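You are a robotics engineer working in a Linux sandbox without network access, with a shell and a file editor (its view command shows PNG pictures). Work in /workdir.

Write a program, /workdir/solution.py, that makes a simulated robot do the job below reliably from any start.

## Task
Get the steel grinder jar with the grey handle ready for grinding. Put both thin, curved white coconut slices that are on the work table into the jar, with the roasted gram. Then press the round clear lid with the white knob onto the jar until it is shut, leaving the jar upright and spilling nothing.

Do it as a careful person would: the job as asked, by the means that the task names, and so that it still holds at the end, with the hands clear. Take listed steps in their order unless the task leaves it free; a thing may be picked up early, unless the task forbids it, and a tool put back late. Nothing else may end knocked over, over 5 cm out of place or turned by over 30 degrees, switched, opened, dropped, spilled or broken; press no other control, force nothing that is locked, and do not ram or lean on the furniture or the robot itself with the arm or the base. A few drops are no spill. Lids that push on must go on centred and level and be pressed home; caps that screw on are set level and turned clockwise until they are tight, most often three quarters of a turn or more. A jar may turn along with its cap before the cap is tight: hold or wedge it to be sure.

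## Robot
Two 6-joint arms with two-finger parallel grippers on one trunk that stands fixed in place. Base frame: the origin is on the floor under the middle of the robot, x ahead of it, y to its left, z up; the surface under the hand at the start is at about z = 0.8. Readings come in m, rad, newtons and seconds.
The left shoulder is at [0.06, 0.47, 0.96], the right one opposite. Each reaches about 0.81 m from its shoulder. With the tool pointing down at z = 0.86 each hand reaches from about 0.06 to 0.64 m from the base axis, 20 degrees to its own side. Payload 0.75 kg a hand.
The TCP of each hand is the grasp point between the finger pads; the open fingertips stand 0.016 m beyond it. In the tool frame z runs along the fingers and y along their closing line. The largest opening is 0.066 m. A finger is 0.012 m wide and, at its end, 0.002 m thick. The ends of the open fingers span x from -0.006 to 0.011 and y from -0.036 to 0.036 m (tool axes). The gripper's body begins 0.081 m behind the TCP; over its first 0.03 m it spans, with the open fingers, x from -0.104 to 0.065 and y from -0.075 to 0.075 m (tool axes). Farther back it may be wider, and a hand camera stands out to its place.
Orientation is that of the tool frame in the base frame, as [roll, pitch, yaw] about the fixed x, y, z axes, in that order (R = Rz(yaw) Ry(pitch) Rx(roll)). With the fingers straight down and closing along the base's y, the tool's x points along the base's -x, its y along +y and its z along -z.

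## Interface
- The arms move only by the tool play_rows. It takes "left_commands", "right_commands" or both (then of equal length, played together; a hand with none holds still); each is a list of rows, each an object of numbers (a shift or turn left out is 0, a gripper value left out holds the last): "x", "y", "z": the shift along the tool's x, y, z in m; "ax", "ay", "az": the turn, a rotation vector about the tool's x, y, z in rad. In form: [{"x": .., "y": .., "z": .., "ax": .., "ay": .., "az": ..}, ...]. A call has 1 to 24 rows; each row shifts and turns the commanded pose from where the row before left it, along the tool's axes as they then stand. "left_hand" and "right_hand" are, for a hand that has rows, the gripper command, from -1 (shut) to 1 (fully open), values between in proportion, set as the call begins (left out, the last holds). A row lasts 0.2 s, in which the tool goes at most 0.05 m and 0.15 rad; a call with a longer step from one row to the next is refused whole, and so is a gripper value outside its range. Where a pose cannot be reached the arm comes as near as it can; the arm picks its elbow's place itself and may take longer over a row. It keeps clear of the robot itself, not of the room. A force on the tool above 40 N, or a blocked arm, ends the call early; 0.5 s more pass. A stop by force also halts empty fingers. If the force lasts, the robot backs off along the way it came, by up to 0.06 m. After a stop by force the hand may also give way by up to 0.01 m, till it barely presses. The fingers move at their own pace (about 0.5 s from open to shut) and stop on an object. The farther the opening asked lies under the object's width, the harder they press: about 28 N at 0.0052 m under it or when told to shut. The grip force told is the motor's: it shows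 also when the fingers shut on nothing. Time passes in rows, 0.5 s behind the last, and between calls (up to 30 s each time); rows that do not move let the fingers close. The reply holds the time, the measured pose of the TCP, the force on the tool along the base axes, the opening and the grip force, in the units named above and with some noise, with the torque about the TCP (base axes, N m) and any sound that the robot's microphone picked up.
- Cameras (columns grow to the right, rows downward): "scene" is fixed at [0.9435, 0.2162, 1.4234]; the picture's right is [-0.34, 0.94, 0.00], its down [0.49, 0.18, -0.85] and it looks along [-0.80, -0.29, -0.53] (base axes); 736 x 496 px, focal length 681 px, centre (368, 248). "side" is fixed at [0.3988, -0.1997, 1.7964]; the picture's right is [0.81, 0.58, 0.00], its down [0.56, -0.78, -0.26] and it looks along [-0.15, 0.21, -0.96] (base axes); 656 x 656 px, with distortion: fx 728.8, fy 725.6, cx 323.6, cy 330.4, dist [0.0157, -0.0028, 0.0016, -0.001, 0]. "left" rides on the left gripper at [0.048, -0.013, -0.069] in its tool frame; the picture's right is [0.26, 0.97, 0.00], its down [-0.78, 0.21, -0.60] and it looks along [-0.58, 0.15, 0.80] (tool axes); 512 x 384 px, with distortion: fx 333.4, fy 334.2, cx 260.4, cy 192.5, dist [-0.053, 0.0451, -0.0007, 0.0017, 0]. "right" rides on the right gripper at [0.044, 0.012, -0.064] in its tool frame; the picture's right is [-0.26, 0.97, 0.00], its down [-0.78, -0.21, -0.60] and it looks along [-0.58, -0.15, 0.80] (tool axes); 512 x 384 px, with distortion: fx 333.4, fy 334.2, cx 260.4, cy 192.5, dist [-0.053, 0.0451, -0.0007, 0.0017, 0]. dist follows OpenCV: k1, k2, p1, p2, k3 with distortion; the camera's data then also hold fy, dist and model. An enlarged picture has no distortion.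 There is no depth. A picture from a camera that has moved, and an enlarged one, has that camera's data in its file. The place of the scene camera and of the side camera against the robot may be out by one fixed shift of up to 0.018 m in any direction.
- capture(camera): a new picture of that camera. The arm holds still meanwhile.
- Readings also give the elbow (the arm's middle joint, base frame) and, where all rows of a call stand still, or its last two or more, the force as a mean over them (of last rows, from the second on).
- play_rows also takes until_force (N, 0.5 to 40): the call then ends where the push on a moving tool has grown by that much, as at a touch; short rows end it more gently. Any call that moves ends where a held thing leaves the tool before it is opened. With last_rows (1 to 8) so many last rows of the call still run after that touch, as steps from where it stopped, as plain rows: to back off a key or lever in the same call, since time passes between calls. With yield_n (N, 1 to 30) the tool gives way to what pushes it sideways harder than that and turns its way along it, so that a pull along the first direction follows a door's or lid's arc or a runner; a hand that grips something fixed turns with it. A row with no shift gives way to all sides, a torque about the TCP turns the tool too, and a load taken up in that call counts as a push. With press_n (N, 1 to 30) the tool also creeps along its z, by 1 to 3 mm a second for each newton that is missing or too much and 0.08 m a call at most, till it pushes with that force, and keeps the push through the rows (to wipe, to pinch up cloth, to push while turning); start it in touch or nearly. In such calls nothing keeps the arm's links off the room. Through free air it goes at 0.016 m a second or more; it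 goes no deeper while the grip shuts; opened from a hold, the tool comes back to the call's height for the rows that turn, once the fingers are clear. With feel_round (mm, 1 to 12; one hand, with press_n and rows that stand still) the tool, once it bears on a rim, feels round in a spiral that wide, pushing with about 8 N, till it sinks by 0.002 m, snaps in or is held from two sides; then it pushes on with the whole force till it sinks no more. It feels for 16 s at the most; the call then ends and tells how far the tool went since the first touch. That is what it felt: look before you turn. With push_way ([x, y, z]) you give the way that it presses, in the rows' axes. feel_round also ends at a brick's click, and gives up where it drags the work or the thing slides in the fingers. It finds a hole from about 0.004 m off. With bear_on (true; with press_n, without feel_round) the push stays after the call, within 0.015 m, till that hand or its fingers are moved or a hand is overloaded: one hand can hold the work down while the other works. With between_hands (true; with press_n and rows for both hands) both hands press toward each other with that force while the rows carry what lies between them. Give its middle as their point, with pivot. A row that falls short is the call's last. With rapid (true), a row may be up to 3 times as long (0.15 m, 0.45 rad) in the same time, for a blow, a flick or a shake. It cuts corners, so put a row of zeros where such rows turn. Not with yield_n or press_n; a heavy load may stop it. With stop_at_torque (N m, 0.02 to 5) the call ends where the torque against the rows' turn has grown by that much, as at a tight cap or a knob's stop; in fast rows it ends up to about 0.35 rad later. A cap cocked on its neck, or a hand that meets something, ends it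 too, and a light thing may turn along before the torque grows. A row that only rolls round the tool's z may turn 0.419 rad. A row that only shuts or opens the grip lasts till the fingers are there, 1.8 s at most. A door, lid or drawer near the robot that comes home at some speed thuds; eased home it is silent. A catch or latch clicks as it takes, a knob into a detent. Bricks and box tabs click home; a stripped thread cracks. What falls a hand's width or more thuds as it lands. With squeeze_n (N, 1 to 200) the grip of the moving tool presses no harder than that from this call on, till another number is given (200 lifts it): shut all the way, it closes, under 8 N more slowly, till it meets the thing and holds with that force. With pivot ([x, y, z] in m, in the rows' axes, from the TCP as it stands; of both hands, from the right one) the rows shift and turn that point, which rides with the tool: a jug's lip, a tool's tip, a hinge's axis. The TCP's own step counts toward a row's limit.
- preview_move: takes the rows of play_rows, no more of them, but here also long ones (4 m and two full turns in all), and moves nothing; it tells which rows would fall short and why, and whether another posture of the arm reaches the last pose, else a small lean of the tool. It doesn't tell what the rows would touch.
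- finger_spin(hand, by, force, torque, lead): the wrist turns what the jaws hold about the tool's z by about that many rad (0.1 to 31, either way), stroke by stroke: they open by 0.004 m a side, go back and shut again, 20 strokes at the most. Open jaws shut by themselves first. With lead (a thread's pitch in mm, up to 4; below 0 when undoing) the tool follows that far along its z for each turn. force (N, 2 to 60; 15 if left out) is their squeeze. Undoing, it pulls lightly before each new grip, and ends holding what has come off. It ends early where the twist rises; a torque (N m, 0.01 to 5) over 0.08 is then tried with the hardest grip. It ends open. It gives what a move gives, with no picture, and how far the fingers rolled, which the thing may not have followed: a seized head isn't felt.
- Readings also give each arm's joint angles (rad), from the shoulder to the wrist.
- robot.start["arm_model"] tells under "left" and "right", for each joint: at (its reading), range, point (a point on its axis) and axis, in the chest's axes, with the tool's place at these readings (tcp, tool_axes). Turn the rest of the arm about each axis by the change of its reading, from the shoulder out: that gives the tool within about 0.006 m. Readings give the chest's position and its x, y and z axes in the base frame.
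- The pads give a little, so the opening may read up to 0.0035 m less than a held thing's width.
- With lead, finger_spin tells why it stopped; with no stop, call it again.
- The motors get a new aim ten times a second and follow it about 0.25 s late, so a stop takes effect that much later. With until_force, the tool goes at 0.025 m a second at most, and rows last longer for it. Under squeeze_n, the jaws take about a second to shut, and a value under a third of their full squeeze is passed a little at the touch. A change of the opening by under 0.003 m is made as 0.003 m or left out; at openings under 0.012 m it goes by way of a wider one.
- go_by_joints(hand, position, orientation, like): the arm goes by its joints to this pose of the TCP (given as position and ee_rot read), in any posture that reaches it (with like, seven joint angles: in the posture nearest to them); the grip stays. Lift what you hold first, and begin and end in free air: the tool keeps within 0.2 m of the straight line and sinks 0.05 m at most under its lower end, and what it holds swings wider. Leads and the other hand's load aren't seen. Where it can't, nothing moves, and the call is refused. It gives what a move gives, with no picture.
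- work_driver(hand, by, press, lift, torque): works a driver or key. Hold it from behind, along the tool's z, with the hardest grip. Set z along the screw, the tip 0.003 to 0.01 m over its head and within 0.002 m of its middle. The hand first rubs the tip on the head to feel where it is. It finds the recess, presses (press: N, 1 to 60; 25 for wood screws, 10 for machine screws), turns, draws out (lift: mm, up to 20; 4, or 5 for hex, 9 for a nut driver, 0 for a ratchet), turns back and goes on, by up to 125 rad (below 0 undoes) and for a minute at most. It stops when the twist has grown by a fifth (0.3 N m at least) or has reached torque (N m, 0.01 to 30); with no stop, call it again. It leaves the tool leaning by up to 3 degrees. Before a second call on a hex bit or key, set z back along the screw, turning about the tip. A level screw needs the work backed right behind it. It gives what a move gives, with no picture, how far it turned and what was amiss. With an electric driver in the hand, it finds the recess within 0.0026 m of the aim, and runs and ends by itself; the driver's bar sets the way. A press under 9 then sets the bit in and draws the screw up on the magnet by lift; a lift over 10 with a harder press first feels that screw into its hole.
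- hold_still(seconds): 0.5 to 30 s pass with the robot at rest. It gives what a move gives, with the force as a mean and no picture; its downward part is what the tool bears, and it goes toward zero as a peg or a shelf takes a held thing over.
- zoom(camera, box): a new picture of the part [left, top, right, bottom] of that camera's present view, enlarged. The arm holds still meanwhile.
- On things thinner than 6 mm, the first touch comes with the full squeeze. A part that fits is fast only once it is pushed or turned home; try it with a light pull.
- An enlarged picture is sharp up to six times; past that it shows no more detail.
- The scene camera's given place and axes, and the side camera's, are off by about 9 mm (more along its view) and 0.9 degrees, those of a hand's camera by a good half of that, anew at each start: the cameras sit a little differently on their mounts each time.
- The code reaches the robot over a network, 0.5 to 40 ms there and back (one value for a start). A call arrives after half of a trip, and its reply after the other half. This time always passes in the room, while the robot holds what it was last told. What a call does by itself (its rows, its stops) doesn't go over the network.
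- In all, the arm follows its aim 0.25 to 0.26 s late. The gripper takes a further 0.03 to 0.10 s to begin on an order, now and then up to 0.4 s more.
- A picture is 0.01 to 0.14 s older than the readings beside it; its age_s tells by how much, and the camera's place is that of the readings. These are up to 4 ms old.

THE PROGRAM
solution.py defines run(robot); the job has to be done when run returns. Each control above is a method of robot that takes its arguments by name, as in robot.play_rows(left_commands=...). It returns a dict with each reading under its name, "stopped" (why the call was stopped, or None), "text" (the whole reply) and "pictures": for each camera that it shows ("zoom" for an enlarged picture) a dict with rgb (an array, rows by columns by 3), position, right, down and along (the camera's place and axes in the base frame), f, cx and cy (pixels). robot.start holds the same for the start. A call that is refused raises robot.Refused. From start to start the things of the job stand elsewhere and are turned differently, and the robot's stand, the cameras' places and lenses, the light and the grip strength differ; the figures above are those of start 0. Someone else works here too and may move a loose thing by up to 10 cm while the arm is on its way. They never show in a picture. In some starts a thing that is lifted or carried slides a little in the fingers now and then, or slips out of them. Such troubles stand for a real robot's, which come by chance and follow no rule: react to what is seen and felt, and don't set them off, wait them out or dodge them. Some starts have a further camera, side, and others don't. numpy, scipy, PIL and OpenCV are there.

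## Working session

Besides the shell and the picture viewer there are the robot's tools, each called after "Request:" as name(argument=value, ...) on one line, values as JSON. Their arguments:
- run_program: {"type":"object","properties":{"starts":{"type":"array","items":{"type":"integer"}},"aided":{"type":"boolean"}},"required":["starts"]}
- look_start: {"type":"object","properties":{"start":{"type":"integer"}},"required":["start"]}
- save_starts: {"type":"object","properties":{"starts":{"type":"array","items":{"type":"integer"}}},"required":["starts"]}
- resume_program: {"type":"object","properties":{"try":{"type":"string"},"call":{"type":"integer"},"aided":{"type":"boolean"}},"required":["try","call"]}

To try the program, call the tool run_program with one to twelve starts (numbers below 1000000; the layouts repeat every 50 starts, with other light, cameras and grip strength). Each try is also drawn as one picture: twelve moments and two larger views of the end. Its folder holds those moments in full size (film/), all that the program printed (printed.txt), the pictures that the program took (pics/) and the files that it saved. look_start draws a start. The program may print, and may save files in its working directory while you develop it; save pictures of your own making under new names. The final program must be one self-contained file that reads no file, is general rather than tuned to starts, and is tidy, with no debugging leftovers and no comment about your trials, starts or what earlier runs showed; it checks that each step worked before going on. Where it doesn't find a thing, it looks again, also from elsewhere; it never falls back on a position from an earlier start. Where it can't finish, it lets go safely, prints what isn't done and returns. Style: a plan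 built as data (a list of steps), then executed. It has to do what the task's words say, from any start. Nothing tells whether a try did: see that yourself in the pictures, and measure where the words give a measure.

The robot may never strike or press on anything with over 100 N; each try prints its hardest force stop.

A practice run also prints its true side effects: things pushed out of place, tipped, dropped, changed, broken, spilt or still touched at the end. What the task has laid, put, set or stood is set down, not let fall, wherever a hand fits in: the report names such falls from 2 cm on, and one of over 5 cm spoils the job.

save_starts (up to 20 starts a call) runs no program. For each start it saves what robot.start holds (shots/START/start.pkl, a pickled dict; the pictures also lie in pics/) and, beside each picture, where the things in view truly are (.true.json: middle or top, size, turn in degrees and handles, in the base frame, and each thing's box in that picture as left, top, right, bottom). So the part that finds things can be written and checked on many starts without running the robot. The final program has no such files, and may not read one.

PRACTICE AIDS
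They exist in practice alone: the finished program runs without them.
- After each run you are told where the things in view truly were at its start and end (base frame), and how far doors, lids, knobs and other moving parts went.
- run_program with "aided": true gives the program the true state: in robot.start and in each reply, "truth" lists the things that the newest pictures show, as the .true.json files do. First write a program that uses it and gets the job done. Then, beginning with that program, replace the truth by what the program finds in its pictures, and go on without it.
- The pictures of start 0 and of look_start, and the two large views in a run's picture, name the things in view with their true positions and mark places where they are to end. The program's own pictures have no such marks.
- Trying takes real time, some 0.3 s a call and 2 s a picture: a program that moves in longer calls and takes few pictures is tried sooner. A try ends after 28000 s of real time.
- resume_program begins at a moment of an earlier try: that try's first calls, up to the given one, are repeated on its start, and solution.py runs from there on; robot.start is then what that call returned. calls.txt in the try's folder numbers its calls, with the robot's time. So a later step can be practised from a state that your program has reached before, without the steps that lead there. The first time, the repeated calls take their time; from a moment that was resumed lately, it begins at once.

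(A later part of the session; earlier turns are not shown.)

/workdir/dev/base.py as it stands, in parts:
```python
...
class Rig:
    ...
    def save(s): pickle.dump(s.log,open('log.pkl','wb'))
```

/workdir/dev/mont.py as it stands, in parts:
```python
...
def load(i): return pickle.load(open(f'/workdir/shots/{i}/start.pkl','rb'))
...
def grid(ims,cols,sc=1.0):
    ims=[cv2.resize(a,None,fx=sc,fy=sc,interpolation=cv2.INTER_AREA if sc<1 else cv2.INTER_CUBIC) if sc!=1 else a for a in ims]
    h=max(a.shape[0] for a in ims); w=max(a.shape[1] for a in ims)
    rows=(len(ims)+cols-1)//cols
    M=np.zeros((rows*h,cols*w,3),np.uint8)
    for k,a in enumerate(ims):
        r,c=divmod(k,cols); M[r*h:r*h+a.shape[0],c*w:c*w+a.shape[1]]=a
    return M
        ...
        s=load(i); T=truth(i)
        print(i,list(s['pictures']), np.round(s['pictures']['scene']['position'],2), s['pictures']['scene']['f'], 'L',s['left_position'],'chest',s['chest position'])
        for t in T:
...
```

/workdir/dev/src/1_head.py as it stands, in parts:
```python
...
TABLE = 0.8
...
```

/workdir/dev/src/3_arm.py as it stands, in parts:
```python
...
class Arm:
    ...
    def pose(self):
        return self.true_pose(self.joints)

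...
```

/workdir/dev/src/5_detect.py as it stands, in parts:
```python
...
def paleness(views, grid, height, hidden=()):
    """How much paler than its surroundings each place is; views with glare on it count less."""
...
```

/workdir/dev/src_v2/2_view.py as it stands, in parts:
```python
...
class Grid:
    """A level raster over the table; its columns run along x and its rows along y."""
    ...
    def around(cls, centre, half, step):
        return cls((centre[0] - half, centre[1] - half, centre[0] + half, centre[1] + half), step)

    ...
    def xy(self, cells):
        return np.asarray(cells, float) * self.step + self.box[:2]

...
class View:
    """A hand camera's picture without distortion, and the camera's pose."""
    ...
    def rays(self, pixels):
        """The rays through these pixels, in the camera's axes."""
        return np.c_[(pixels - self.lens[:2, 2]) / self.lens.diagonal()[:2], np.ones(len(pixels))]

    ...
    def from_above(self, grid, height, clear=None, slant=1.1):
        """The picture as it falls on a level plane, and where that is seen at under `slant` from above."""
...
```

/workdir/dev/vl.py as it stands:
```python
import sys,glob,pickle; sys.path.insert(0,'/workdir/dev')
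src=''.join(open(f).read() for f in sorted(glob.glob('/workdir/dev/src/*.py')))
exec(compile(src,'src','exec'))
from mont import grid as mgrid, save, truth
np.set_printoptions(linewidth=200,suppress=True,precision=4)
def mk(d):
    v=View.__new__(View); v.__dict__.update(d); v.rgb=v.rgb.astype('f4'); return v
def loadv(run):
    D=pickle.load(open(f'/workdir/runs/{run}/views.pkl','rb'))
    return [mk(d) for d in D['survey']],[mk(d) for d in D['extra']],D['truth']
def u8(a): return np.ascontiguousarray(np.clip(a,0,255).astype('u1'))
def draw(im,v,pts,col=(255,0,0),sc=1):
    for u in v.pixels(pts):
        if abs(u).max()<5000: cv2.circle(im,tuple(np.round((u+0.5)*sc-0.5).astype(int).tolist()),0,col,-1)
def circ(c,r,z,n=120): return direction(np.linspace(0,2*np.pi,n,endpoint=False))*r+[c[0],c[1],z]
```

Request:
run_program(starts=[1,5], aided=true)

```text
start 1: the program ran to its end; ended at 631 s after 327 calls; force stops 0; side effects: none; picture: runs/029_start1/film.png
truly, at the start (base frame, m): coconut slice middle [0.4, -0.024, 0.803], turned 178.0 degrees; grinder jar middle [0.386, 0.095, 0.856], turned -170.0 degrees; coconut slice middle [0.29, -0.095, 0.803], turned -27.0 degrees; lid latch middle [0.458, 0.106, 0.904], slid to 0.0 (shut 0.0, open 0.009); jar spindle middle [0.363, 0.091, 0.831], turned to -0.0 degrees (shut 0.0, open 360.0); grinder jar lid middle [0.39, 0.25, 0.823], turned -90.0 degrees; tablespoon middle [0.621, -0.095, 0.809], turned -101.0 degrees
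truly, at the end (base frame, m): coconut slice middle [0.375, 0.086, 0.85], turned -72.0 degrees; grinder jar middle [0.384, 0.096, 0.856], turned -171.0 degrees; coconut slice middle [0.343, 0.097, 0.852], turned -89.0 degrees; steel bowl middle [0.565, 0.6, 0.828], turned -90.0 degrees; small steel plate middle [0.575, -0.4, 0.809], turned -90.0 degrees
truly, parts that move: lid latch slides from 0 (shut) to 9 (open) mm: 0 at the start, 0 to 0 on the way, 0 at the end; jar spindle turns from 0 (shut) to 360 (open) degrees: -0 at the start, -0 to -0 on the way, 0 at the end; kitchen scale tare button slides from 0 (shut) to 2 (open) mm: -0 at the start, -0 to -0 on the way, -0 at the end
put the second slice into the jar: the fingers closed to 6 mm, with 19 N
Done: both slices are in the jar and its lid is shut.

start 5: the program ran to its end; ended at 1199 s after 506 calls; force stops 0; side effects: none; picture: runs/029_start5/film.png
truly, at the start (base frame, m): coconut slice middle [0.478, -0.08, 0.803], turned 108.0 degrees; grinder jar middle [0.383, 0.1, 0.856], turned 180.0 degrees; coconut slice middle [0.42, -0.163, 0.803], turned -75.0 degrees; lid latch middle [0.456, 0.1, 0.904], slid to 0.0 (shut 0.0, open 0.009); jar spindle middle [0.36, 0.1, 0.831], turned to -0.0 degrees (shut 0.0, open 360.0); grinder jar lid middle [0.44, 0.25, 0.823], turned -90.0 degrees
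truly, at the end (base frame, m): coconut slice middle [0.478, -0.08, 0.803], turned 108.0 degrees; grinder jar middle [0.383, 0.1, 0.856], turned 180.0 degrees; coconut slice middle [0.346, -0.147, 0.803], turned -172.0 degrees; grinder jar lid middle [0.44, 0.25, 0.823], turned -90.0 degrees; dough ball middle [0.599, -0.436, 0.816]
truly, parts that move: lid latch slides from 0 (shut) to 9 (open) mm: 0 at the start, 0 to 0 on the way, 0 at the end; jar spindle turns from 0 (shut) to 360 (open) degrees: -0 at the start, -0 to -0 on the way, -0 at the end
put the first slice into the jar: the fingers closed to 8 mm, with 18 N
put the first slice into the jar: the fingers closed to 8 mm, with 15 N
put the first slice into the jar: the fingers closed to 8 mm, with 15 N
put the first slice into the jar: the fingers closed to 8 mm, with 13 N
put the first slice into the jar: the right arm was stopped in row 8 (right hand): the held thing left the tool; the commanded pose is now the measured one
put the first slice into the jar: the fingers closed to 9 mm, with 14 N
put the first slice into the jar: the fingers closed to 9 mm, with 13 N
put the first slice into the jar: the fingers closed to 9 mm, with 15 N
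Not done: put the first slice into the jar; put the second slice into the jar; press the lid shut; take the hands clear.
```

```bash
cd /workdir; cat > dev/lg.sh <<'E'
#!/bin/bash
# lg.sh RUN FROM TO : log lines between two calls
awk -v a=$2 -v b=$3 '{n=substr($2,2)+0} n>=a&&n<=b' /workdir/runs/$1/log.txt | grep -v " look \|  fit " | sed "s/\['stops so far.*//" | cut -c1-150
E
chmod +x dev/lg.sh; grep -n "lowered\|shut on\|!!\|pick\|dragged\|set down\|seated\|pressed\|in jar\|survey" runs/029_start5/log.txt | cut -c1-210 | head -70; echo;  grep "lowered\|shut on\|!!\|pick\|dragged\|set down\|seated\|pressed\|in jar\|survey\|held lid" runs/029_start1/log.txt | cut -c1-210
```

```text
37: 103.2 #39 pick 0.3s open 0.022 right [ 427.6 -160.1  816. ] pitch 0 roll 0 twist 0.8 cost 0.1
58: 134.4 #56 lowered [ 0.2 -0.3  1.1  0.3  1.9 -4.3]
68: 145.6 #62 !! shut_on the fingers closed to 8 mm, with 18 N
110: 254.9 #101 survey 6.8s jar [360.8  99.9] 0 lid [439.1 248.1 800. ] [([428.8, -162.8], [18.5, 46.8, 8.1], 0.77), ([482.5, -77.1], [40.0, 55.0, 8.8], 0.6)]
111: 254.9 #101 pick 0.3s open 0.022 right [ 429.3 -159.8  816. ] pitch 0 roll 0 twist 0.7 cost 0.1
132: 281.1 #118 lowered [ 0.2 -0.   1.2 -2.9 -1.3  6.8]
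142: 292.1 #124 !! shut_on the fingers closed to 8 mm, with 15 N
183: 401.2 #162 survey 7.2s jar [360.8  99.9] 2 lid [439.1 248.1 800. ] [([430.1, -162.2], [18.7, 47.6, 8.3], 0.77), ([482.6, -77.3], [39.9, 55.0, 9.0], 0.6)]
184: 401.2 #162 pick 0.3s open 0.022 right [ 430.9 -159.3  816. ] pitch 0 roll 0 twist 0.6 cost 0.1
206: 428.4 #180 lowered [ 0.4 -0.4  0.7  0.3  1.4  0.3]
216: 439.9 #186 !! shut_on the fingers closed to 8 mm, with 15 N
258: 549.3 #225 survey 7.0s jar [360.8  99.8] 2 lid [439.2 248.1 800. ] [([431.6, -162.8], [18.5, 48.0, 8.1], 0.76), ([482.8, -77.5], [38.6, 54.5, 9.0], 0.61)]
259: 549.3 #225 pick 0.3s open 0.022 right [ 432.8 -160.1  816. ] pitch 0 roll 0 twist 0.5 cost 0.1
280: 576.0 #242 lowered [-0.1  0.4  1.4  2.9  0.6 -6.8]
290: 587.2 #248 !! shut_on the fingers closed to 8 mm, with 13 N
332: 697.1 #287 survey 7.6s jar [360.9 100. ] 0 lid [439.2 248.2 800. ] [([431.1, -163.3], [18.3, 48.3, 8.2], 0.76), ([482.7, -77.3], [38.3, 54.5, 8.7], 0.6)]
333: 697.1 #287 pick 0.3s open 0.022 right [ 433.1 -161.   816. ] pitch 0 roll 0 twist 0.2 cost 0.0
354: 723.5 #304 lowered [ 0.5  0.3  1.3 -3.  -4.3  5. ]
360: 728.1 #307 shut on 0.0095 5.3
411: 848.3 #351 survey 7.7s jar [361.   99.9] 2 lid [439.1 248.1 800. ] [([345.0, -152.0], [18.7, 46.6, 7.1], 0.63), ([482.6, -77.1], [38.1, 54.6, 8.7], 0.6)]
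412: 848.3 #351 pick 0.3s open 0.022 right [ 347.9 -152.5  816. ] pitch 0 roll 0 twist -1.0 cost 0.2
435: 877.3 #370 lowered [-0.4  0.9  1.3  0.5  0.4  1.6]
445: 888.7 #376 !! shut_on the fingers closed to 9 mm, with 14 N
487:1000.2 #415 survey 7.9s jar [360.9  99.9] 2 lid [439.2 248.1 800. ] [([344.5, -152.3], [18.5, 45.8, 7.1], 0.63), ([482.8, -77.5], [37.9, 54.7, 8.9], 0.61)]
488:1000.2 #415 pick 0.3s open 0.022 right [ 347.5 -152.7  816. ] pitch 0 roll 0 twist -1.0 cost 0.2
511:1028.3 #434 lowered [-0.3  1.2  1.   2.3 -2.9  3.4]
520:1039.4 #440 !! shut_on the fingers closed to 9 mm, with 13 N
562:1149.9 #479 survey 7.6s jar [360.9  99.8] 2 lid [439.1 248.2 800. ] [([344.3, -150.7], [18.5, 46.4, 6.9], 0.64), ([482.6, -77.2], [39.4, 54.9, 8.9], 0.6)]
563:1149.9 #479 pick 0.3s open 0.022 right [ 347.3 -151.2  816. ] pitch 0 roll 0 twist -1.0 cost 0.2
585:1177.0 #497 lowered [ 0.7  0.2  1.3 -0.2 -4.6  0.6]
595:1188.2 #503 !! shut_on the fingers closed to 9 mm, with 15 N

 103.2 #39 pick none
 103.2 #39 pick 0.1s open 0.066 right [403.1 -28.  817.1] pitch 10 roll 0 twist 0.8 cost 2.0
 136.2 #57 lowered [ 0.2  0.9  1.1  2.  -1.2  2.9]
 139.8 #59 shut on 0.05 5.5
 159.6 #70 dragged
 268.3 #109 survey 6.7s jar [366.4  87.8] 10 lid [394.1 245.1 800. ] [([299.4, -92.8], [18.7, 47.9, 7.7], 0.71), ([399.4, -119.3], [50.6, 55.7, 8.2], 0.58)]
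 268.3 #109 pick 0.3s open 0.022 right [297.2 -90.7 816. ] pitch 0 roll 0 twist 1.4 cost 0.2
 295.6 #127 lowered [ 0.3  0.7  1.8  5.1 -1.8 -1.8]
 300.2 #130 shut on 0.0092 7.2
 320.9 #144 lowered [ 0.1 -1.4 -1.8 -8.1  0.5 -4.6]
 336.8 #156 in jar: seen 1 true 1 
 336.8 #156 pick 0.3s open 0.022 right [ 402.3 -118.7  816. ] pitch 0 roll 0 twist -0.6 cost 0.2
 361.9 #173 lowered [ 0.3  1.   1.5  6.1 -5.3  1.4]
 373.1 #179 !! shut_on the fingers closed to 6 mm, with 19 N
 499.4 #227 in jar: seen 1 true 1 
 499.4 #227 survey 7.8s jar [366.5  87.8] 10 lid [394.1 245.1 800. ] [([401.7, -119.5], [37.9, 56.1, 8.4], 0.59)]
 499.4 #227 pick 0.3s open 0.022 right [ 404.7 -119.   816. ] pitch 0 roll 0 twist -0.6 cost 0.2
 524.6 #245 lowered [-0.3  0.5  1.4  1.   1.3 -1.7]
 529.2 #248 shut on 0.0076 7.0
 547.8 #260 lowered [ 0.   1.3 -1.8  1.7  2.5  1.7]
 563.3 #272 in jar: seen 2 true 2 
 563.3 #272 pick 0.0s open 0.055 left [393.1 243.4 845. ] pitch 0 roll 0 twist -1.5 cost 0.0
 579.2 #285 lowered [-0.5 -0.7 -0.2 -0.2 -0.6 -1.4]
 585.3 #290 shut on 0.028 25.5
 594.4 #299 held lid [  2.6  -4.  139.4] [-0.21 -0.12] in hand [ 0.9  0.7 44.8] [-0.02  0.33]
 597.3 #303 held lid [  0.1  -0.6 118.6] [0.27 0.35] in hand [ 1.1  0.7 44.8] [0.48 0.26]
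 600.3 #307 held lid [ -0.3  -0.4 112. ] [-0.16  0.3 ] in hand [ 1.1  0.7 44.8] [0.39 0.28]
 606.8 #313 lowered [-0.4 -0.5  0.1 -1.1  0.1 -1.9]
 606.8 #315 held lid [-0.3 -0.4 99.6] [-0.55  0.46] in hand [ 0.9  0.6 44.9] [ 0.26 -0.32]
 606.8 #315 seated True
 609.8 #317 pressed True [-5.8  6.8 -4.9]
```

View /workdir/runs/029_start1/film.png

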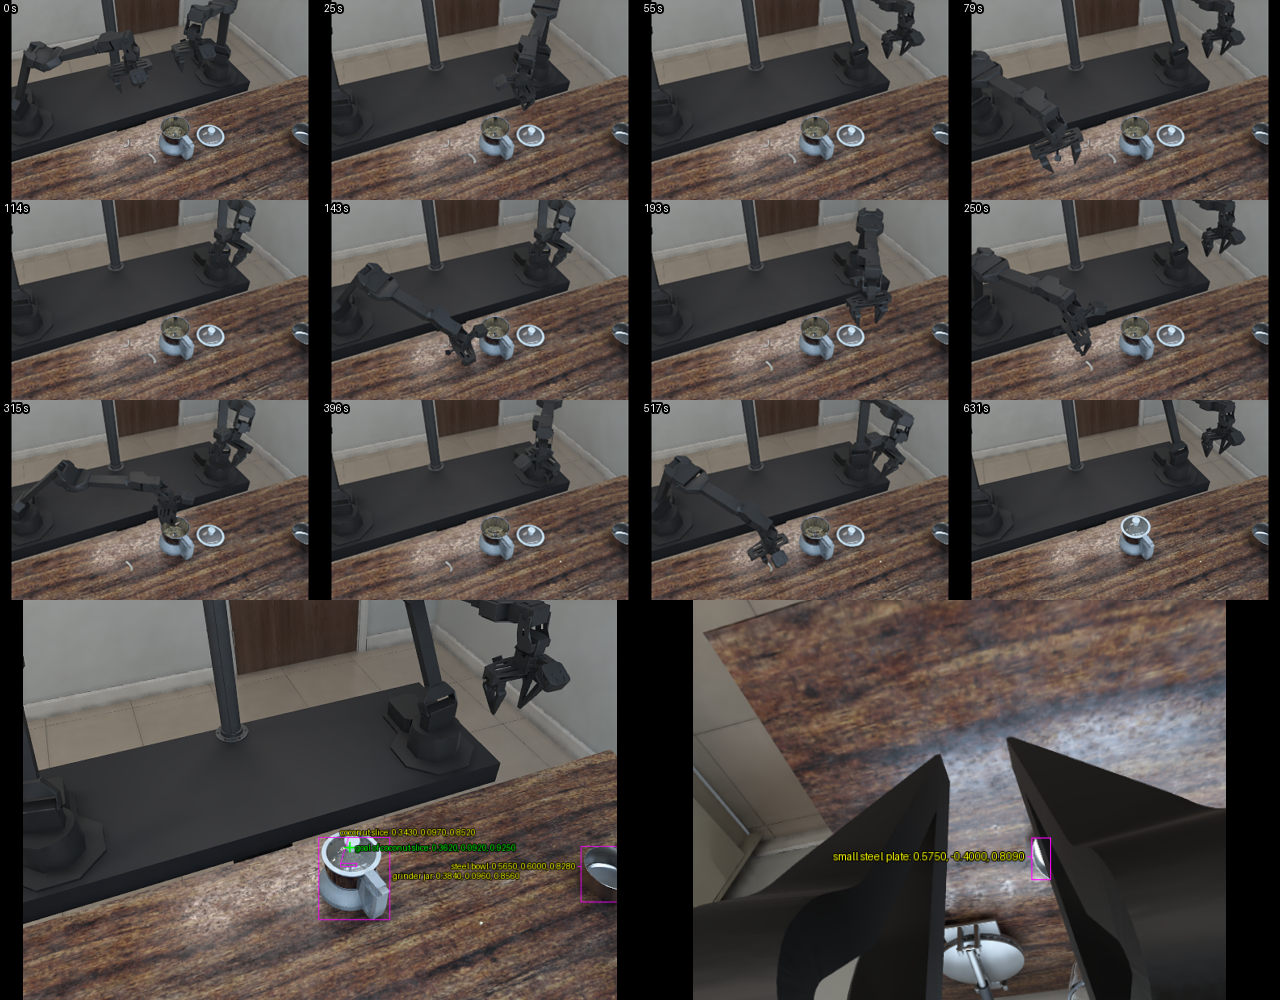

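```bash
cd /workdir && dev/lg.sh 029_start1 120 156; echo; dev/lg.sh 029_start5 52 64; echo; dev/lg.sh 029_start5 300 316
```

```text
 288.5 #120 shows True
 289.9 #121      r [297.3 -91.8 826.1] F [1.3 1.3 4.9] w 0.0224 g 0.0  
 290.9 #122      r [297.8 -89.7 823.2] F [1.5 1.9 5.4] w 0.0224 g 0.0  
 291.8 #123      r [297.1 -91.1 819.5] F [-2.1 -4.3  2.2] w 0.0224 g 0.0  
 292.7 #124      r [296.8 -90.9 816. ] F [-1.8 -3.6  3.3] w 0.0224 g 0.1  
 293.7 #125      r [297.5 -89.9 815.8] F [4.2 6.5 8.7] w 0.0224 g 0.6  
 294.6 #126      r [297.6 -89.9 815.8] F [1.9 2.7 9.3] w 0.0228 g 0.4  
 295.6 #127      r [297.5 -90.1 815.8] F [ 5.3  9.3 11.3] w 0.022 g 0.1  
 295.6 #127 lowered [ 0.3  0.7  1.8  5.1 -1.8 -1.8]
 296.8 #128      r [297.1 -90.2 815.8] F [1.  2.  0.1] w 0.0224 g 0.1  
 298.5 #129      r [297.  -89.8 815.9] F [ 0.6  1.7 -1.1] w 0.0136 g 0.0  
 300.2 #130      r [297.5 -90.3 815.9] F [2.  2.9 0.6] w 0.0092 g 7.2  
 300.2 #130       truth coconut slice0.043 [ 0.291 -0.095  0.803] 5 -29.0
 300.2 #130 shut on 0.0092 7.2
 301.7 #131      r [295.9 -91.1 824.7] F [-0.7 -1.1 -8.2] w 0.0092 g 7.4  
 301.7 #131       truth coconut slice0.043 [ 0.289 -0.096  0.812] 6 -29.0
 302.8 #132      r [297.6 -89.5 831.1] F [ 0.3  1.2 -8.1] w 0.0092 g 7.0  
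 302.8 #132       truth coconut slice0.043 [ 0.291 -0.094  0.818] 5 -28.0
 304.8 #133      r [297.7 -90.8 882. ] F [-0.6 -0.1 -8.1] w 0.0092 g 6.7  
 304.8 #133       truth coconut slice0.043 [ 0.291 -0.095  0.869] 5 -28.0
 306.9 #134      r [297.6 -90.7 992. ] F [-0.8 -0.5 -9.3] w 0.0092 g 7.3  
 306.9 #134       truth coconut slice0.043 [ 0.291 -0.095  0.98 ] 5 -28.0
 312.2 #135      r [ 351.8   60.9 1002. ] F [-11.6 -24.2  -7.7] w 0.0092 g 6.8  
 312.2 #135       truth coconut slice0.043 [0.346 0.069 0.99 ] 22 -106.0
 313.9 #136      r [359.5  75.6 955.7] F [2.5 3.8 6.5] w 0.0092 g 7.1  
 313.9 #136       truth coconut slice0.043 [0.353 0.084 0.944] 22 -106.0
 313.9 #138 jar True [366.4  87.5]
 313.9 #138 bring 0.6s (array([-1.3, -2.3, 84.1]), 'pitch', 20, 'roll', 0, 'twist -0.0')
 315.4 #139      r [363.9  80.5 931.6] F [-12.5 -25.1  -2.9] w 0.0092 g 7.0  
 315.4 #139       truth coconut slice0.043 [0.357 0.09  0.92 ] 21 -106.0
 317.2 #140      r [365.8  85.1 900.2] F [3.  5.9 5.2] w 0.0092 g 7.4  
 317.2 #140       truth coconut slice0.043 [0.359 0.096 0.889] 22 -106.0
 318.1 #141      r [364.3  85.4 895.7] F [2.3 4.5 5.6] w 0.0092 g 7.1  
 318.1 #141       truth coconut slice0.043 [0.358 0.096 0.884] 22 -106.0
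 319.0 #142      r [364.2  85.5 890.2] F [2.6 4.7 5.7] w 0.0092 g 6.7  
 319.0 #142       truth coconut slice0.043 [0.358 0.096 0.879] 22 -105.0
 319.9 #143      r [364.3  85.4 886.2] F [2.1 4.  5.9] w 0.0092 g 6.8  
 319.9 #143       truth coconut slice0.043 [0.358 0.096 0.875] 22 -106.0
 320.9 #144      r [365.2  83.8 882.2] F [-13.4 -25.5  -1.3] w 0.0092 g 7.0  
 320.9 #144       truth coconut slice0.043 [0.359 0.094 0.871] 21 -106.0
 320.9 #144 lowered [ 0.1 -1.4 -1.8 -8.1  0.5 -4.6]
 320.9 #146 jar True [366.7  87.3]
 323.3 #147      r [365.2  84.3 883.2] F [ 6.9 11.8  2.9] w 0.0212 g 0.0  
 323.3 #147       truth coconut slice0.043 [0.348 0.095 0.859] 20 -108.0
 325.4 #148      r [364.5  81.4 915.4] F [-0.9 -2.3 -7.8] w 0.0212 g 0.1  
 325.4 #148       truth coconut slice0.043 [0.347 0.095 0.859] 17 -107.0
 327.3 #149      r [ 349.8   56.9 1002.4] F [10.7 18.6  3. ] w 0.0212 g 0.0  
 327.3 #149       truth coconut slice0.043 [0.347 0.095 0.859] 16 -106.0
 330.3 #150      r [ 304.1 -141.2 1122.4] F [ 8.  11.5  6.6] w 0.0212 g 0.1  
 332.1 #152      l [ 308.9  311.6 1115.7] F [-0.2 -0.6  0.9] w 0.066 g 0.0  
 336.8 #153      l [ 351.6   79.7 1009.2] F [-10.5  22.   -8.1] w 0.066 g 0.2  
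 336.8 #155 jar True [366.1  87.8]
 336.8 #156 in jar: seen 1 true 1 
 336.8 #156 count 1 242.5
 336.8 #156 pick 0.3s open 0.022 right [ 402.3 -118.7  816. ] pitch 0 roll 0 twist -0.6 cost 0.2

 130.6 #52      r [ 426.8 -160.6  817.1] F [-6.5 -5.9  3.3] w 0.0221 g 0.1  
 131.6 #53      r [ 427.4 -160.7  815.2] F [-10.   -8.9   4.2] w 0.0221 g 0.0  
 132.5 #54      r [ 427.4 -160.6  815.1] F [-14.3 -11.2   3.3] w 0.0221 g 0.5  
 133.5 #55      r [ 427.6 -160.5  815.1] F [-15.5 -14.    5.8] w 0.022 g 0.1  
 134.4 #56      r [ 427.8 -160.4  815.1] F [-12.8 -11.2   9.6] w 0.0218 g 0.0  
 134.4 #56 lowered [ 0.2 -0.3  1.1  0.3  1.9 -4.3]
 135.6 #57      r [ 427.6 -160.8  815.2] F [-1.6 -2.1  1.6] w 0.0221 g 0.1  
 137.3 #58      r [ 427.1 -160.3  815.4] F [-6.2 -6.1 -0.3] w 0.0131 g 0.1  
 137.3 #58       truth coconut slice0.043 [ 0.423 -0.161  0.803] 8 -80.0
 139.0 #59      r [ 427.5 -160.6  815.3] F [-2.4 -3.2  0.9] w 0.0085 g 17.5  
 139.0 #59       truth coconut slice0.043 [ 0.422 -0.161  0.803] 6 -83.0
 140.8 #60      r [ 427.6 -160.7  815.3] F [-2.8 -2.7  0.7] w 0.0203 g 0.1  
 140.8 #60       truth coconut slice0.043 [ 0.422 -0.161  0.803] 8 -83.0
 143.1 #61      r [ 425.2 -161.5  865.5] F [ -1.5  -0.5 -10. ] w 0.0203 g 0.2  
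 145.6 #62      r [ 428.  -163.3  989.6] F [ 0.8  0.  -9.1] w 0.0203 g 0.1  
 145.6 #62 !! shut_on the fingers closed to 8 mm, with 18 N
 150.4 #63      r [ 258.3 -502.4 1083.4] F [8.  0.5 0.2] w 0.0203 g 0.0  
 151.9 #64      l [ 304.4  324.5 1115.4] F [-1.6  0.2 -0.1] w 0.0661 g 0.1  

 719.7 #300      r [ 432.  -162.2  817.6] F [-6.  -5.5  2.2] w 0.0218 g 0.2  
 720.7 #301      r [ 432.7 -161.1  815.6] F [-5.4 -3.4  3.9] w 0.0218 g 0.0  
 721.6 #302      r [ 432.9 -161.   815.6] F [-8.5 -6.8  6.1] w 0.0218 g 0.2  
 722.6 #303      r [ 433.  -161.1  815.6] F [-9.1 -7.3  8.2] w 0.0216 g 0.0  
 723.5 #304      r [ 433.6 -160.7  815.3] F [-4.5 -5.5 12.3] w 0.022 g 0.5  
 723.5 #304 lowered [ 0.5  0.3  1.3 -3.  -4.3  5. ]
 724.6 #305      r [ 433.4 -160.7  815.3] F [-2.2 -2.4  0.4] w 0.022 g 0.0  
 726.4 #306      r [ 432.1 -160.5  815.5] F [1.5 1.7 1.2] w 0.013 g 0.0  
 726.4 #306       truth coconut slice0.043 [ 0.429 -0.159  0.803] 8 -112.0
 728.1 #307      r [ 432.2 -160.3  815.4] F [5.1 5.9 2.8] w 0.0095 g 5.3  
 728.1 #307       truth coconut slice0.043 [ 0.429 -0.158  0.804] 10 -116.0
 728.1 #307 shut on 0.0095 5.3
 729.7 #308      r [ 430.3 -162.3  821.5] F [ -1.6  -0.3 -10.1] w 0.0094 g 5.5  
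 729.7 #308       truth coconut slice0.043 [ 0.427 -0.16   0.81 ] 10 -116.0
 730.8 #309      r [ 434.1 -159.3  830.9] F [ 8.4  7.  -6.5] w 0.0094 g 5.5  
 730.8 #309       truth coconut slice0.043 [ 0.431 -0.157  0.819] 11 -116.0
 732.9 #310      r [ 433.  -161.2  884. ] F [-1.4  0.8 -9.9] w 0.0094 g 5.2  
 732.9 #310       truth coconut slice0.043 [ 0.43  -0.158  0.872] 11 -116.0
 735.6 #311      r [ 435.  -159.9  986.6] F [7.6 5.3 5. ] w 0.0 g 0.1 stopped in row 8 (right hand): the held thing left the tool; the commanded pose 
 735.6 #311       truth coconut slice0.043 [ 0.349 -0.148  0.803] 8 -171.0
 737.1 #312      r [ 434.9 -159.9  986.5] F [6.8 5.4 3.1] w 0.0 g 0.1  
 738.8 #313      r [ 434.9 -159.9  986.3] F [5.3 5.5 2.4] w 0.018 g 0.0  
 743.8 #314      r [ 258.4 -501.  1079.8] F [9.9 0.  2.9] w 0.018 g 0.0  
 745.3 #315      l [ 304.4  324.1 1115.3] F [-0.8 -0.8 -1.3] w 0.0661 g 0.1  
 750.6 #316      l [ 199.7  273.5 1099.4] F [-5.8  8.4 -9. ] w 0.0661 g 0.0  
```

```bash
cd /workdir && for r in 020 028; do echo $r; cat runs/${r}_start0/printed.txt; done; grep -h "w 0.00[0-9]* g" runs/019*/log.txt | head -3; ls runs/029_start1/film runs/029_start1/pics | head -30; grep -n "truth coconut slice0.043" runs/029_start1/log.txt | tail -22 | cut -c1-100
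```

```text
020
135 the left arm cannot reach [0.36 0.2  1.06]
0 (0, 0, 0, 0) ok [8.9 8.5 8.5 8.5 8.5 8.5]
1 (10, 0, 0, 0) ok [17.4  0.   0.   0.   0.   0. ]
2 (-10, 0, 0, 0) ok [7.4 5.9 5.9 5.9 5.9 5.9]
3 (0, 5, 0, 0) ok [8.1 8.1 8.1 7.4 7.4 7.4]
4 (0, 0, 12, 0) ok [7.8 1.9 1.9 1.9 1.9 1.9]
5 (0, 0, 0, 20) ok [15.9  7.   7.   7.   7.   7. ]
6 (10, 0, 0, 0) ok [21.5  0.   0.   0.   0.   0. ]
7 (0, -5, 0, 0) ok [7.4 7.  7.  7.  7.  7. ]
8 (0, 0, -12, 0) ok [12.9  7.   7.   7.   7.   7. ]
9 (-10, 0, 0, 0) ok [20.   0.4  0.4  0.4  0.4  0.4]
10 (0, 0, 0, -20) ok [7.8 7.8 7.8 7.8 7.8 7.8]
11 (0, 10, 0, 0) ok [7. 7. 7. 7. 7. 7.]
12 (0, -10, 0, 0) ok [7.8 7.4 7.4 7.4 7.4 7.4]
13 (5, 0, 0, 0) ok [7. 7. 7. 7. 7. 7.]
14 (0, 0, 16, 0) ok [6.7 6.7 6.7 6.7 6.7 6.7]
15 (0, 0, 0, 35) ok [0. 0. 0. 0. 0. 0.]
16 (0, 0, 0, 0) ok [20.  0.  0.  0.  0.  0.]
028
0 (0, 0, 0, 0) ok [815.7 815.7 815.6] [np.float64(10.6), np.float64(1.5)] [(8.5, 9.3), (8.5, 9.1), (8.5, 9.5)] 91
1 (0, 0, 0, 0) ok [815.6 815.7 815.8] [np.float64(16.5), np.float64(8.1)] [(12.6, 4.1), (8.9, 13.4), (8.9, 13.5)] 111
2 (5, 0, 0, 0) ok [816.4 816.5 816.5] [np.float64(20.6), np.float64(7.9)] [(9.6, 5.1), (9.6, 5.0), (9.2, 5.1)] 131
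3 (0, 0, 12, 0) ok [815.8 815.8 816. ] [np.float64(13.2), np.float64(-0.1)] [(8.5, 5.1), (8.5, 5.2), (8.5, 5.2)] 151
4 (-5, 0, 0, 0) FAIL t hand): the held thing left the tool; the command [816.1 816.2 816.1] [np.float64(20.6), np.float64(6.9)] [(8.9, 7.8)] 168
5 (0, 10, 0, 0) ok [817.8 817.9 819. ] [np.float64(9.9), np.float64(-1.9)] [(0.0, 14.3), (0.0, 14.2), (0.0, 15.0)] 188
6 (0, 0, -12, 15) ok [816.  816.1 816.4] [np.float64(20.0), np.float64(1.4)] [(7.0, 8.4), (7.0, 8.3), (7.0, 8.1)] 208
7 (10, 0, 0, 0) FAIL t hand): the held thing left the tool; the command [816.9 817.  817.6] [np.float64(9.4), np.float64(0.3)] [(8.1, 10.5)] 225
8 (0, -15, 0, 0) ok [818.8 819.  819.6] [np.float64(17.5), np.float64(0.2)] [(0.0, 22.1), (0.0, 21.9), (0.0, 21.8)] 245
9 (-10, 0, 0, 0) FAIL t hand): the held thing left the tool; the command [816.4 816.5 817.9] [np.float64(9.8), np.float64(0.6)] [(7.0, 8.2)] 262
10 (0, 0, 0, -15) ok [816.2 816.3 816.3] [np.float64(11.5), np.float64(-0.1)] [(8.9, 9.2), (8.9, 8.9), (8.9, 10.0)] 282
11 (0, 20, 0, 0) ok [819.4 819.4 819.3] [np.float64(13.0), np.float64(2.0)] [(0.0, 20.4), (0.0, 20.9), (0.0, 20.7)] 302
runs/029_start1/film:
00_0s.png
01_25s.png
02_55s.png
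03_79s.png
04_114s.png
05_143s.png
06_193s.png
07_250s.png
08_315s.png
09_396s.png
10_517s.png
11_631s.png

runs/029_start1/pics:
000_left.json
000_left.png
000_right.json
000_right.png
000_scene.json
000_scene.png
000_side.json
000_side.png
007_left.json
007_left.png
009_left.json
009_left.png
013_left.json
013_left.png
016_left.json
176: 317.2 #140       truth coconut slice0.043 [0.359 0.096 0.889] 22 -106.0
178: 318.1 #141       truth coconut slice0.043 [0.358 0.096 0.884] 22 -106.0
180: 319.0 #142       truth coconut slice0.043 [0.358 0.096 0.879] 22 -105.0
182: 319.9 #143       truth coconut slice0.043 [0.358 0.096 0.875] 22 -106.0
184: 320.9 #144       truth coconut slice0.043 [0.359 0.094 0.871] 21 -106.0
191: 323.3 #147       truth coconut slice0.043 [0.348 0.095 0.859] 20 -108.0
193: 325.4 #148       truth coconut slice0.043 [0.347 0.095 0.859] 17 -107.0
195: 327.3 #149       truth coconut slice0.043 [0.347 0.095 0.859] 16 -106.0
258: 428.4 #199       truth coconut slice0.043 [0.347 0.095 0.859] 17 -106.0
384: 572.5 #278       truth coconut slice0.043 [0.347 0.095 0.859] 18 -107.0
386: 574.0 #279       truth coconut slice0.043 [0.347 0.095 0.859] 17 -107.0
394: 578.3 #284       truth coconut slice0.043 [0.347 0.095 0.859] 18 -107.0
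396: 579.2 #285       truth coconut slice0.043 [0.347 0.095 0.859] 17 -107.0
400: 580.2 #286       truth coconut slice0.043 [0.347 0.095 0.859] 18 -107.0
402: 581.7 #287       truth coconut slice0.043 [0.347 0.095 0.859] 17 -107.0
404: 582.6 #288       truth coconut slice0.043 [0.347 0.095 0.859] 18 -107.0
470: 605.9 #312       truth coconut slice0.043 [0.346 0.096 0.858] 18 -106.0
474: 606.8 #313       truth coconut slice0.043 [0.346 0.096 0.858] 19 -106.0
480: 606.8 #315       truth coconut slice0.043 [0.346 0.096 0.858] 18 -106.0
489: 608.6 #316       truth coconut slice0.043 [0.343 0.096 0.852] 26 -89.0
493: 609.8 #317       truth coconut slice0.043 [0.343 0.097 0.852] 25 -89.0
496: 611.9 #318       truth coconut slice0.043 [0.343 0.097 0.852] 26 -89.0
```

```bash
cd /workdir && cat > /tmp/t3.py <<'E'
exec(open('dev/vl.py').read())
from PIL import Image
ims=[np.array(Image.open('runs/029_start1/film/'+n).convert('RGB')) for n in ('08_315s.png','09_396s.png')]
print(ims[0].shape)
s,e,t=loadv('029_start1')
log=[l for l in open('runs/029_start1/log.txt') if ' look ' in l]
for l in log:
    if 136<=int(l.split('#')[1].split()[0])<=160: print(l[:60].rstrip())
h,w=ims[0].shape[:2]
out=[cv2.resize(a[int(.45*h):int(.95*h),int(.4*w):int(.9*w)],(512,384)) for a in ims]
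ids=[int(l.split(' look ')[1].split()[0]) for l in log if int(l.split('#')[1].split()[0]) in (137,145,146,156)]
out+=[u8(cv2.resize(e[i].rgb,(512,384))) for i in ids]
save('dev/a.png',mgrid(out,3))
E
python3 /tmp/t3.py
```

```text
(400, 640, 3)
 313.9 #137 look 32 right  matched 147 touch [ 0.2 -1.7  0.4
 313.9 #138 look 33 left zoom 3.1 matched 147 touch [ 0.3 -0
 320.9 #145 look 34 right  matched 0 touch [ 0.3 -1.7  0.4
 320.9 #146 look 35 left zoom 3.1 matched 0 touch [ 0.3 -0.1
 330.3 #151 look 36 right  matched 443 touch [ 0.7 -0.2  0.4
 336.8 #154 look 37 left  matched 534 touch [-0.4  0.5  0.3
 336.8 #155 look 38 right zoom 3.0 matched 534 touch [ 0.7 -
 336.8 #156 look 39 left zoom 2.3 matched 534 touch [-0.4  0
 343.0 #158 look 40 left  matched 500 touch [-0.4 -0.  -0.1
```

View /workdir/dev/a.png

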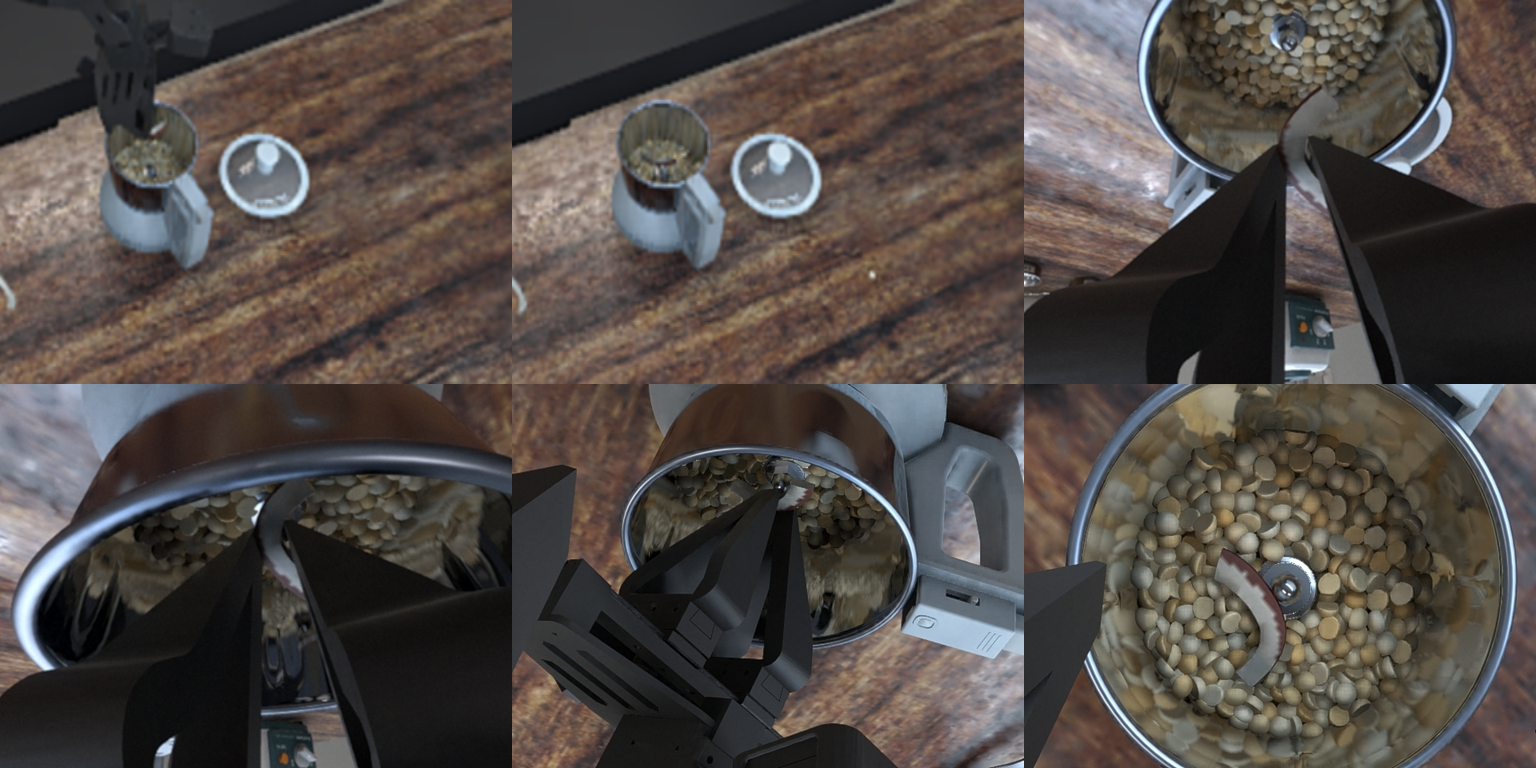

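```bash
cd /workdir && cat > /tmp/t3.py <<'E'
exec(open('dev/vl.py').read())
s,e,t=loadv('029_start1')
log=[l for l in open('runs/029_start1/log.txt') if ' look ' in l]
T={int(l.split(' look ')[1].split()[0]):l[:12] for l in log}
g=Grid((0.4,0.2,0.62,0.5),0.001)
late=[i for i in T if 380<float(T[i][:6])<490][:6]
p=paleness([e[i] for i in late],g,TABLE+0.002)-paleness(e[:6],g,TABLE+0.002)
p=cv2.GaussianBlur(p,(0,0),1.5); c=g.xy(np.unravel_index(p.argmax(),p.shape)[::-1]); print(c,p.max())
ims=[]
for i in range(14,len(e)):
    rgb,seen=e[i].from_above(Grid.around(c,0.03,0.0003),TABLE+0.002,slant=1.4)
    if seen[100,100] and float(T[i][:6])<420:
        im=u8(rgb); cv2.putText(im,T[i],(2,14),0,0.5,(0,255,0)); ims.append(im)
save('dev/a.png',mgrid(ims,6))
E
python3 /tmp/t3.py
```

```text
[0.483 0.467] 0.33694821905576944
```

View /workdir/dev/a.png

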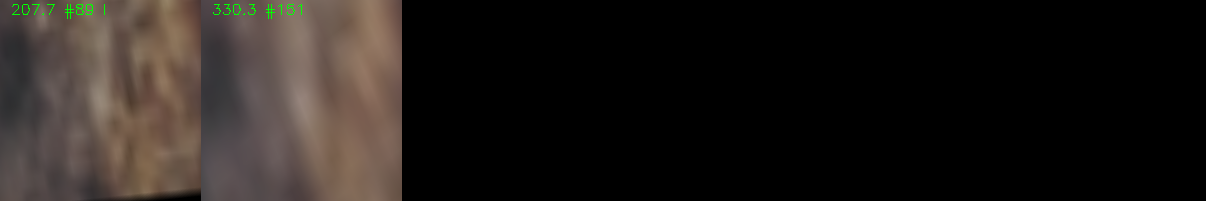

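```bash
cd /workdir && cat > /tmp/t3.py <<'E'
exec(open('dev/vl.py').read())
from mont import load
s,e,t=loadv('029_start1')
p=load(1)['pictures']['scene']; v=View(p,0.066); h,w=v.clear.shape
r=v.rays(np.array([[(481-23)/594*w,(923-600)/400*h]]))[0]@v.pose[:3,:3].T
c=(v.pose[:3,3]+r*(0.802-v.pose[2,3])/r[2])[:2]; print(c,w,h)
log=[l for l in open('runs/029_start1/log.txt') if ' look ' in l]
T={int(l.split(' look ')[1].split()[0]):l[:12] for l in log}
ims=[]
for i in range(12,len(e)):
    rgb,seen=e[i].from_above(Grid.around(c,0.05,0.0005),TABLE+0.002,slant=1.4)
    if seen[100,100] and float(T[i][:6])<480:
        im=u8(rgb); cv2.putText(im,T[i],(2,14),0,0.5,(0,255,0)); ims.append(im)
save('dev/a.png',mgrid(ims,7))
E
python3 /tmp/t3.py
```

```text
[0.5395 0.2977] 736 496
```

View /workdir/dev/a.png

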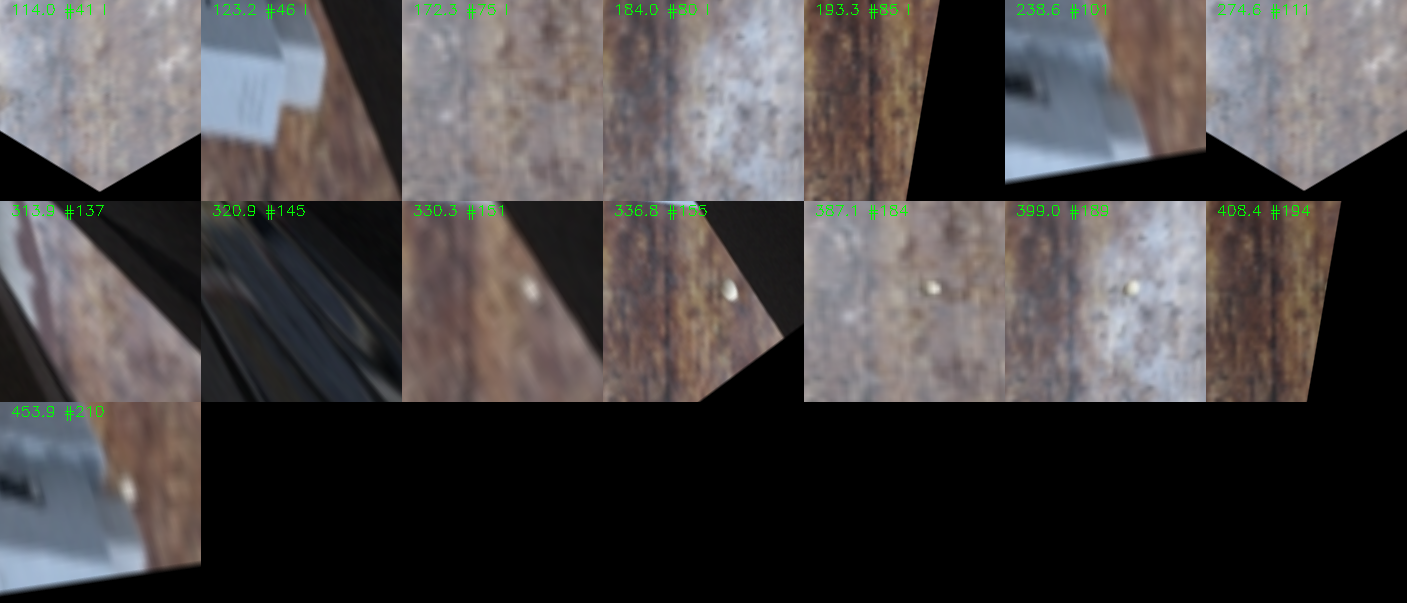

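```bash
cd /workdir && cat > dev/speck.py <<'E'
import sys,glob,cv2,numpy as np
def specks(run):
    fs=sorted(glob.glob(f'/workdir/runs/{run}/film/*.png'))
    a,b=(cv2.imread(f).astype('f4') for f in (fs[0],fs[-1]))
    d=cv2.GaussianBlur((b-a)[...,1],(0,0),0.8)
    top=cv2.morphologyEx(d,cv2.MORPH_TOPHAT,np.ones((7,7)))
    busy=cv2.blur(np.abs(cv2.medianBlur(d,5)),(15,15))
    m=(top>22)&(d>22)&(busy<5)
    n,l,st,c=cv2.connectedComponentsWithStats(m.astype('u1'))
    return [(c[i].round().astype(int).tolist(),int(st[i,4]),int(top[l==i].max())) for i in range(1,n)],fs[-1]
if __name__=='__main__':
    for r in sys.argv[1:]: print(r,specks(r)[0])
E
python3 dev/speck.py 029_start1 029_start5 019_start0 019_start2 015_start0 016_start0 017_start0 018_start0 014_start0 013_start0
```

```text
029_start1 [([217, 135], 5, 31), ([379, 276], 1, 22), ([258, 279], 1, 24), ([385, 286], 1, 23), ([354, 289], 1, 22), ([481, 323], 15, 99)]
029_start5 [([208, 0], 12, 74), ([325, 92], 13, 48), ([262, 258], 12, 35), ([312, 267], 1, 22), ([286, 270], 2, 22), ([308, 268], 6, 26), ([320, 386], 8, 66)]
019_start0 [([316, 283], 1, 23)]
019_start2 [([453, 6], 14, 36), ([359, 348], 18, 33), ([317, 357], 5, 26), ([343, 370], 3, 26), ([319, 392], 7, 27)]
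015_start0 [([353, 211], 1, 26), ([96, 234], 2, 34), ([325, 235], 1, 29), ([344, 307], 2, 23), ([419, 365], 8, 60), ([458, 368], 11, 51)]
016_start0 [([180, 88], 8, 30), ([137, 93], 11, 38), ([420, 364], 4, 43), ([458, 368], 11, 52)]
017_start0 [([513, 6], 3, 34), ([540, 5], 15, 33), ([599, 37], 9, 32), ([572, 66], 4, 32), ([540, 72], 6, 31), ([588, 80], 5, 29), ([600, 99], 10, 32)]
018_start0 [([186, 105], 1, 23)]
014_start0 [([164, 5], 1, 23), ([134, 13], 3, 30), ([125, 16], 2, 28), ([157, 24], 29, 33), ([144, 38], 7, 33), ([135, 51], 34, 46), ([150, 54], 6, 23), ([143, 57], 7, 27), ([135, 61], 1, 23), ([127, 65], 9, 27), ([133, 62], 1, 23), ([597, 73], 4, 27), ([524, 77], 12, 25), ([531, 76], 1, 22), ([231, 83], 53, 33), ([206, 94], 17, 34), ([193, 98], 23, 40), ([177, 114], 1, 25), ([167, 144], 5, 35), ([165, 148], 1, 34), ([179, 165], 5, 27), ([175, 166], 1, 23), ([305, 298], 4, 26)]
013_start0 [([254, 110], 4, 54), ([184, 188], 2, 24)]
```

```bash
cd /workdir && python3 - <<'E'
import sys,glob,cv2,numpy as np
sys.path.insert(0,'dev'); from mont import grid
ims=[]
for r in ('029_start5','015_start0','019_start2','019_start0'):
    fs=sorted(glob.glob(f'runs/{r}/film/*.png')); ims.append(cv2.imread(fs[-1]))
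cv2.imwrite('dev/a.png',grid(ims,2))
E
```

```text
(no output)
```

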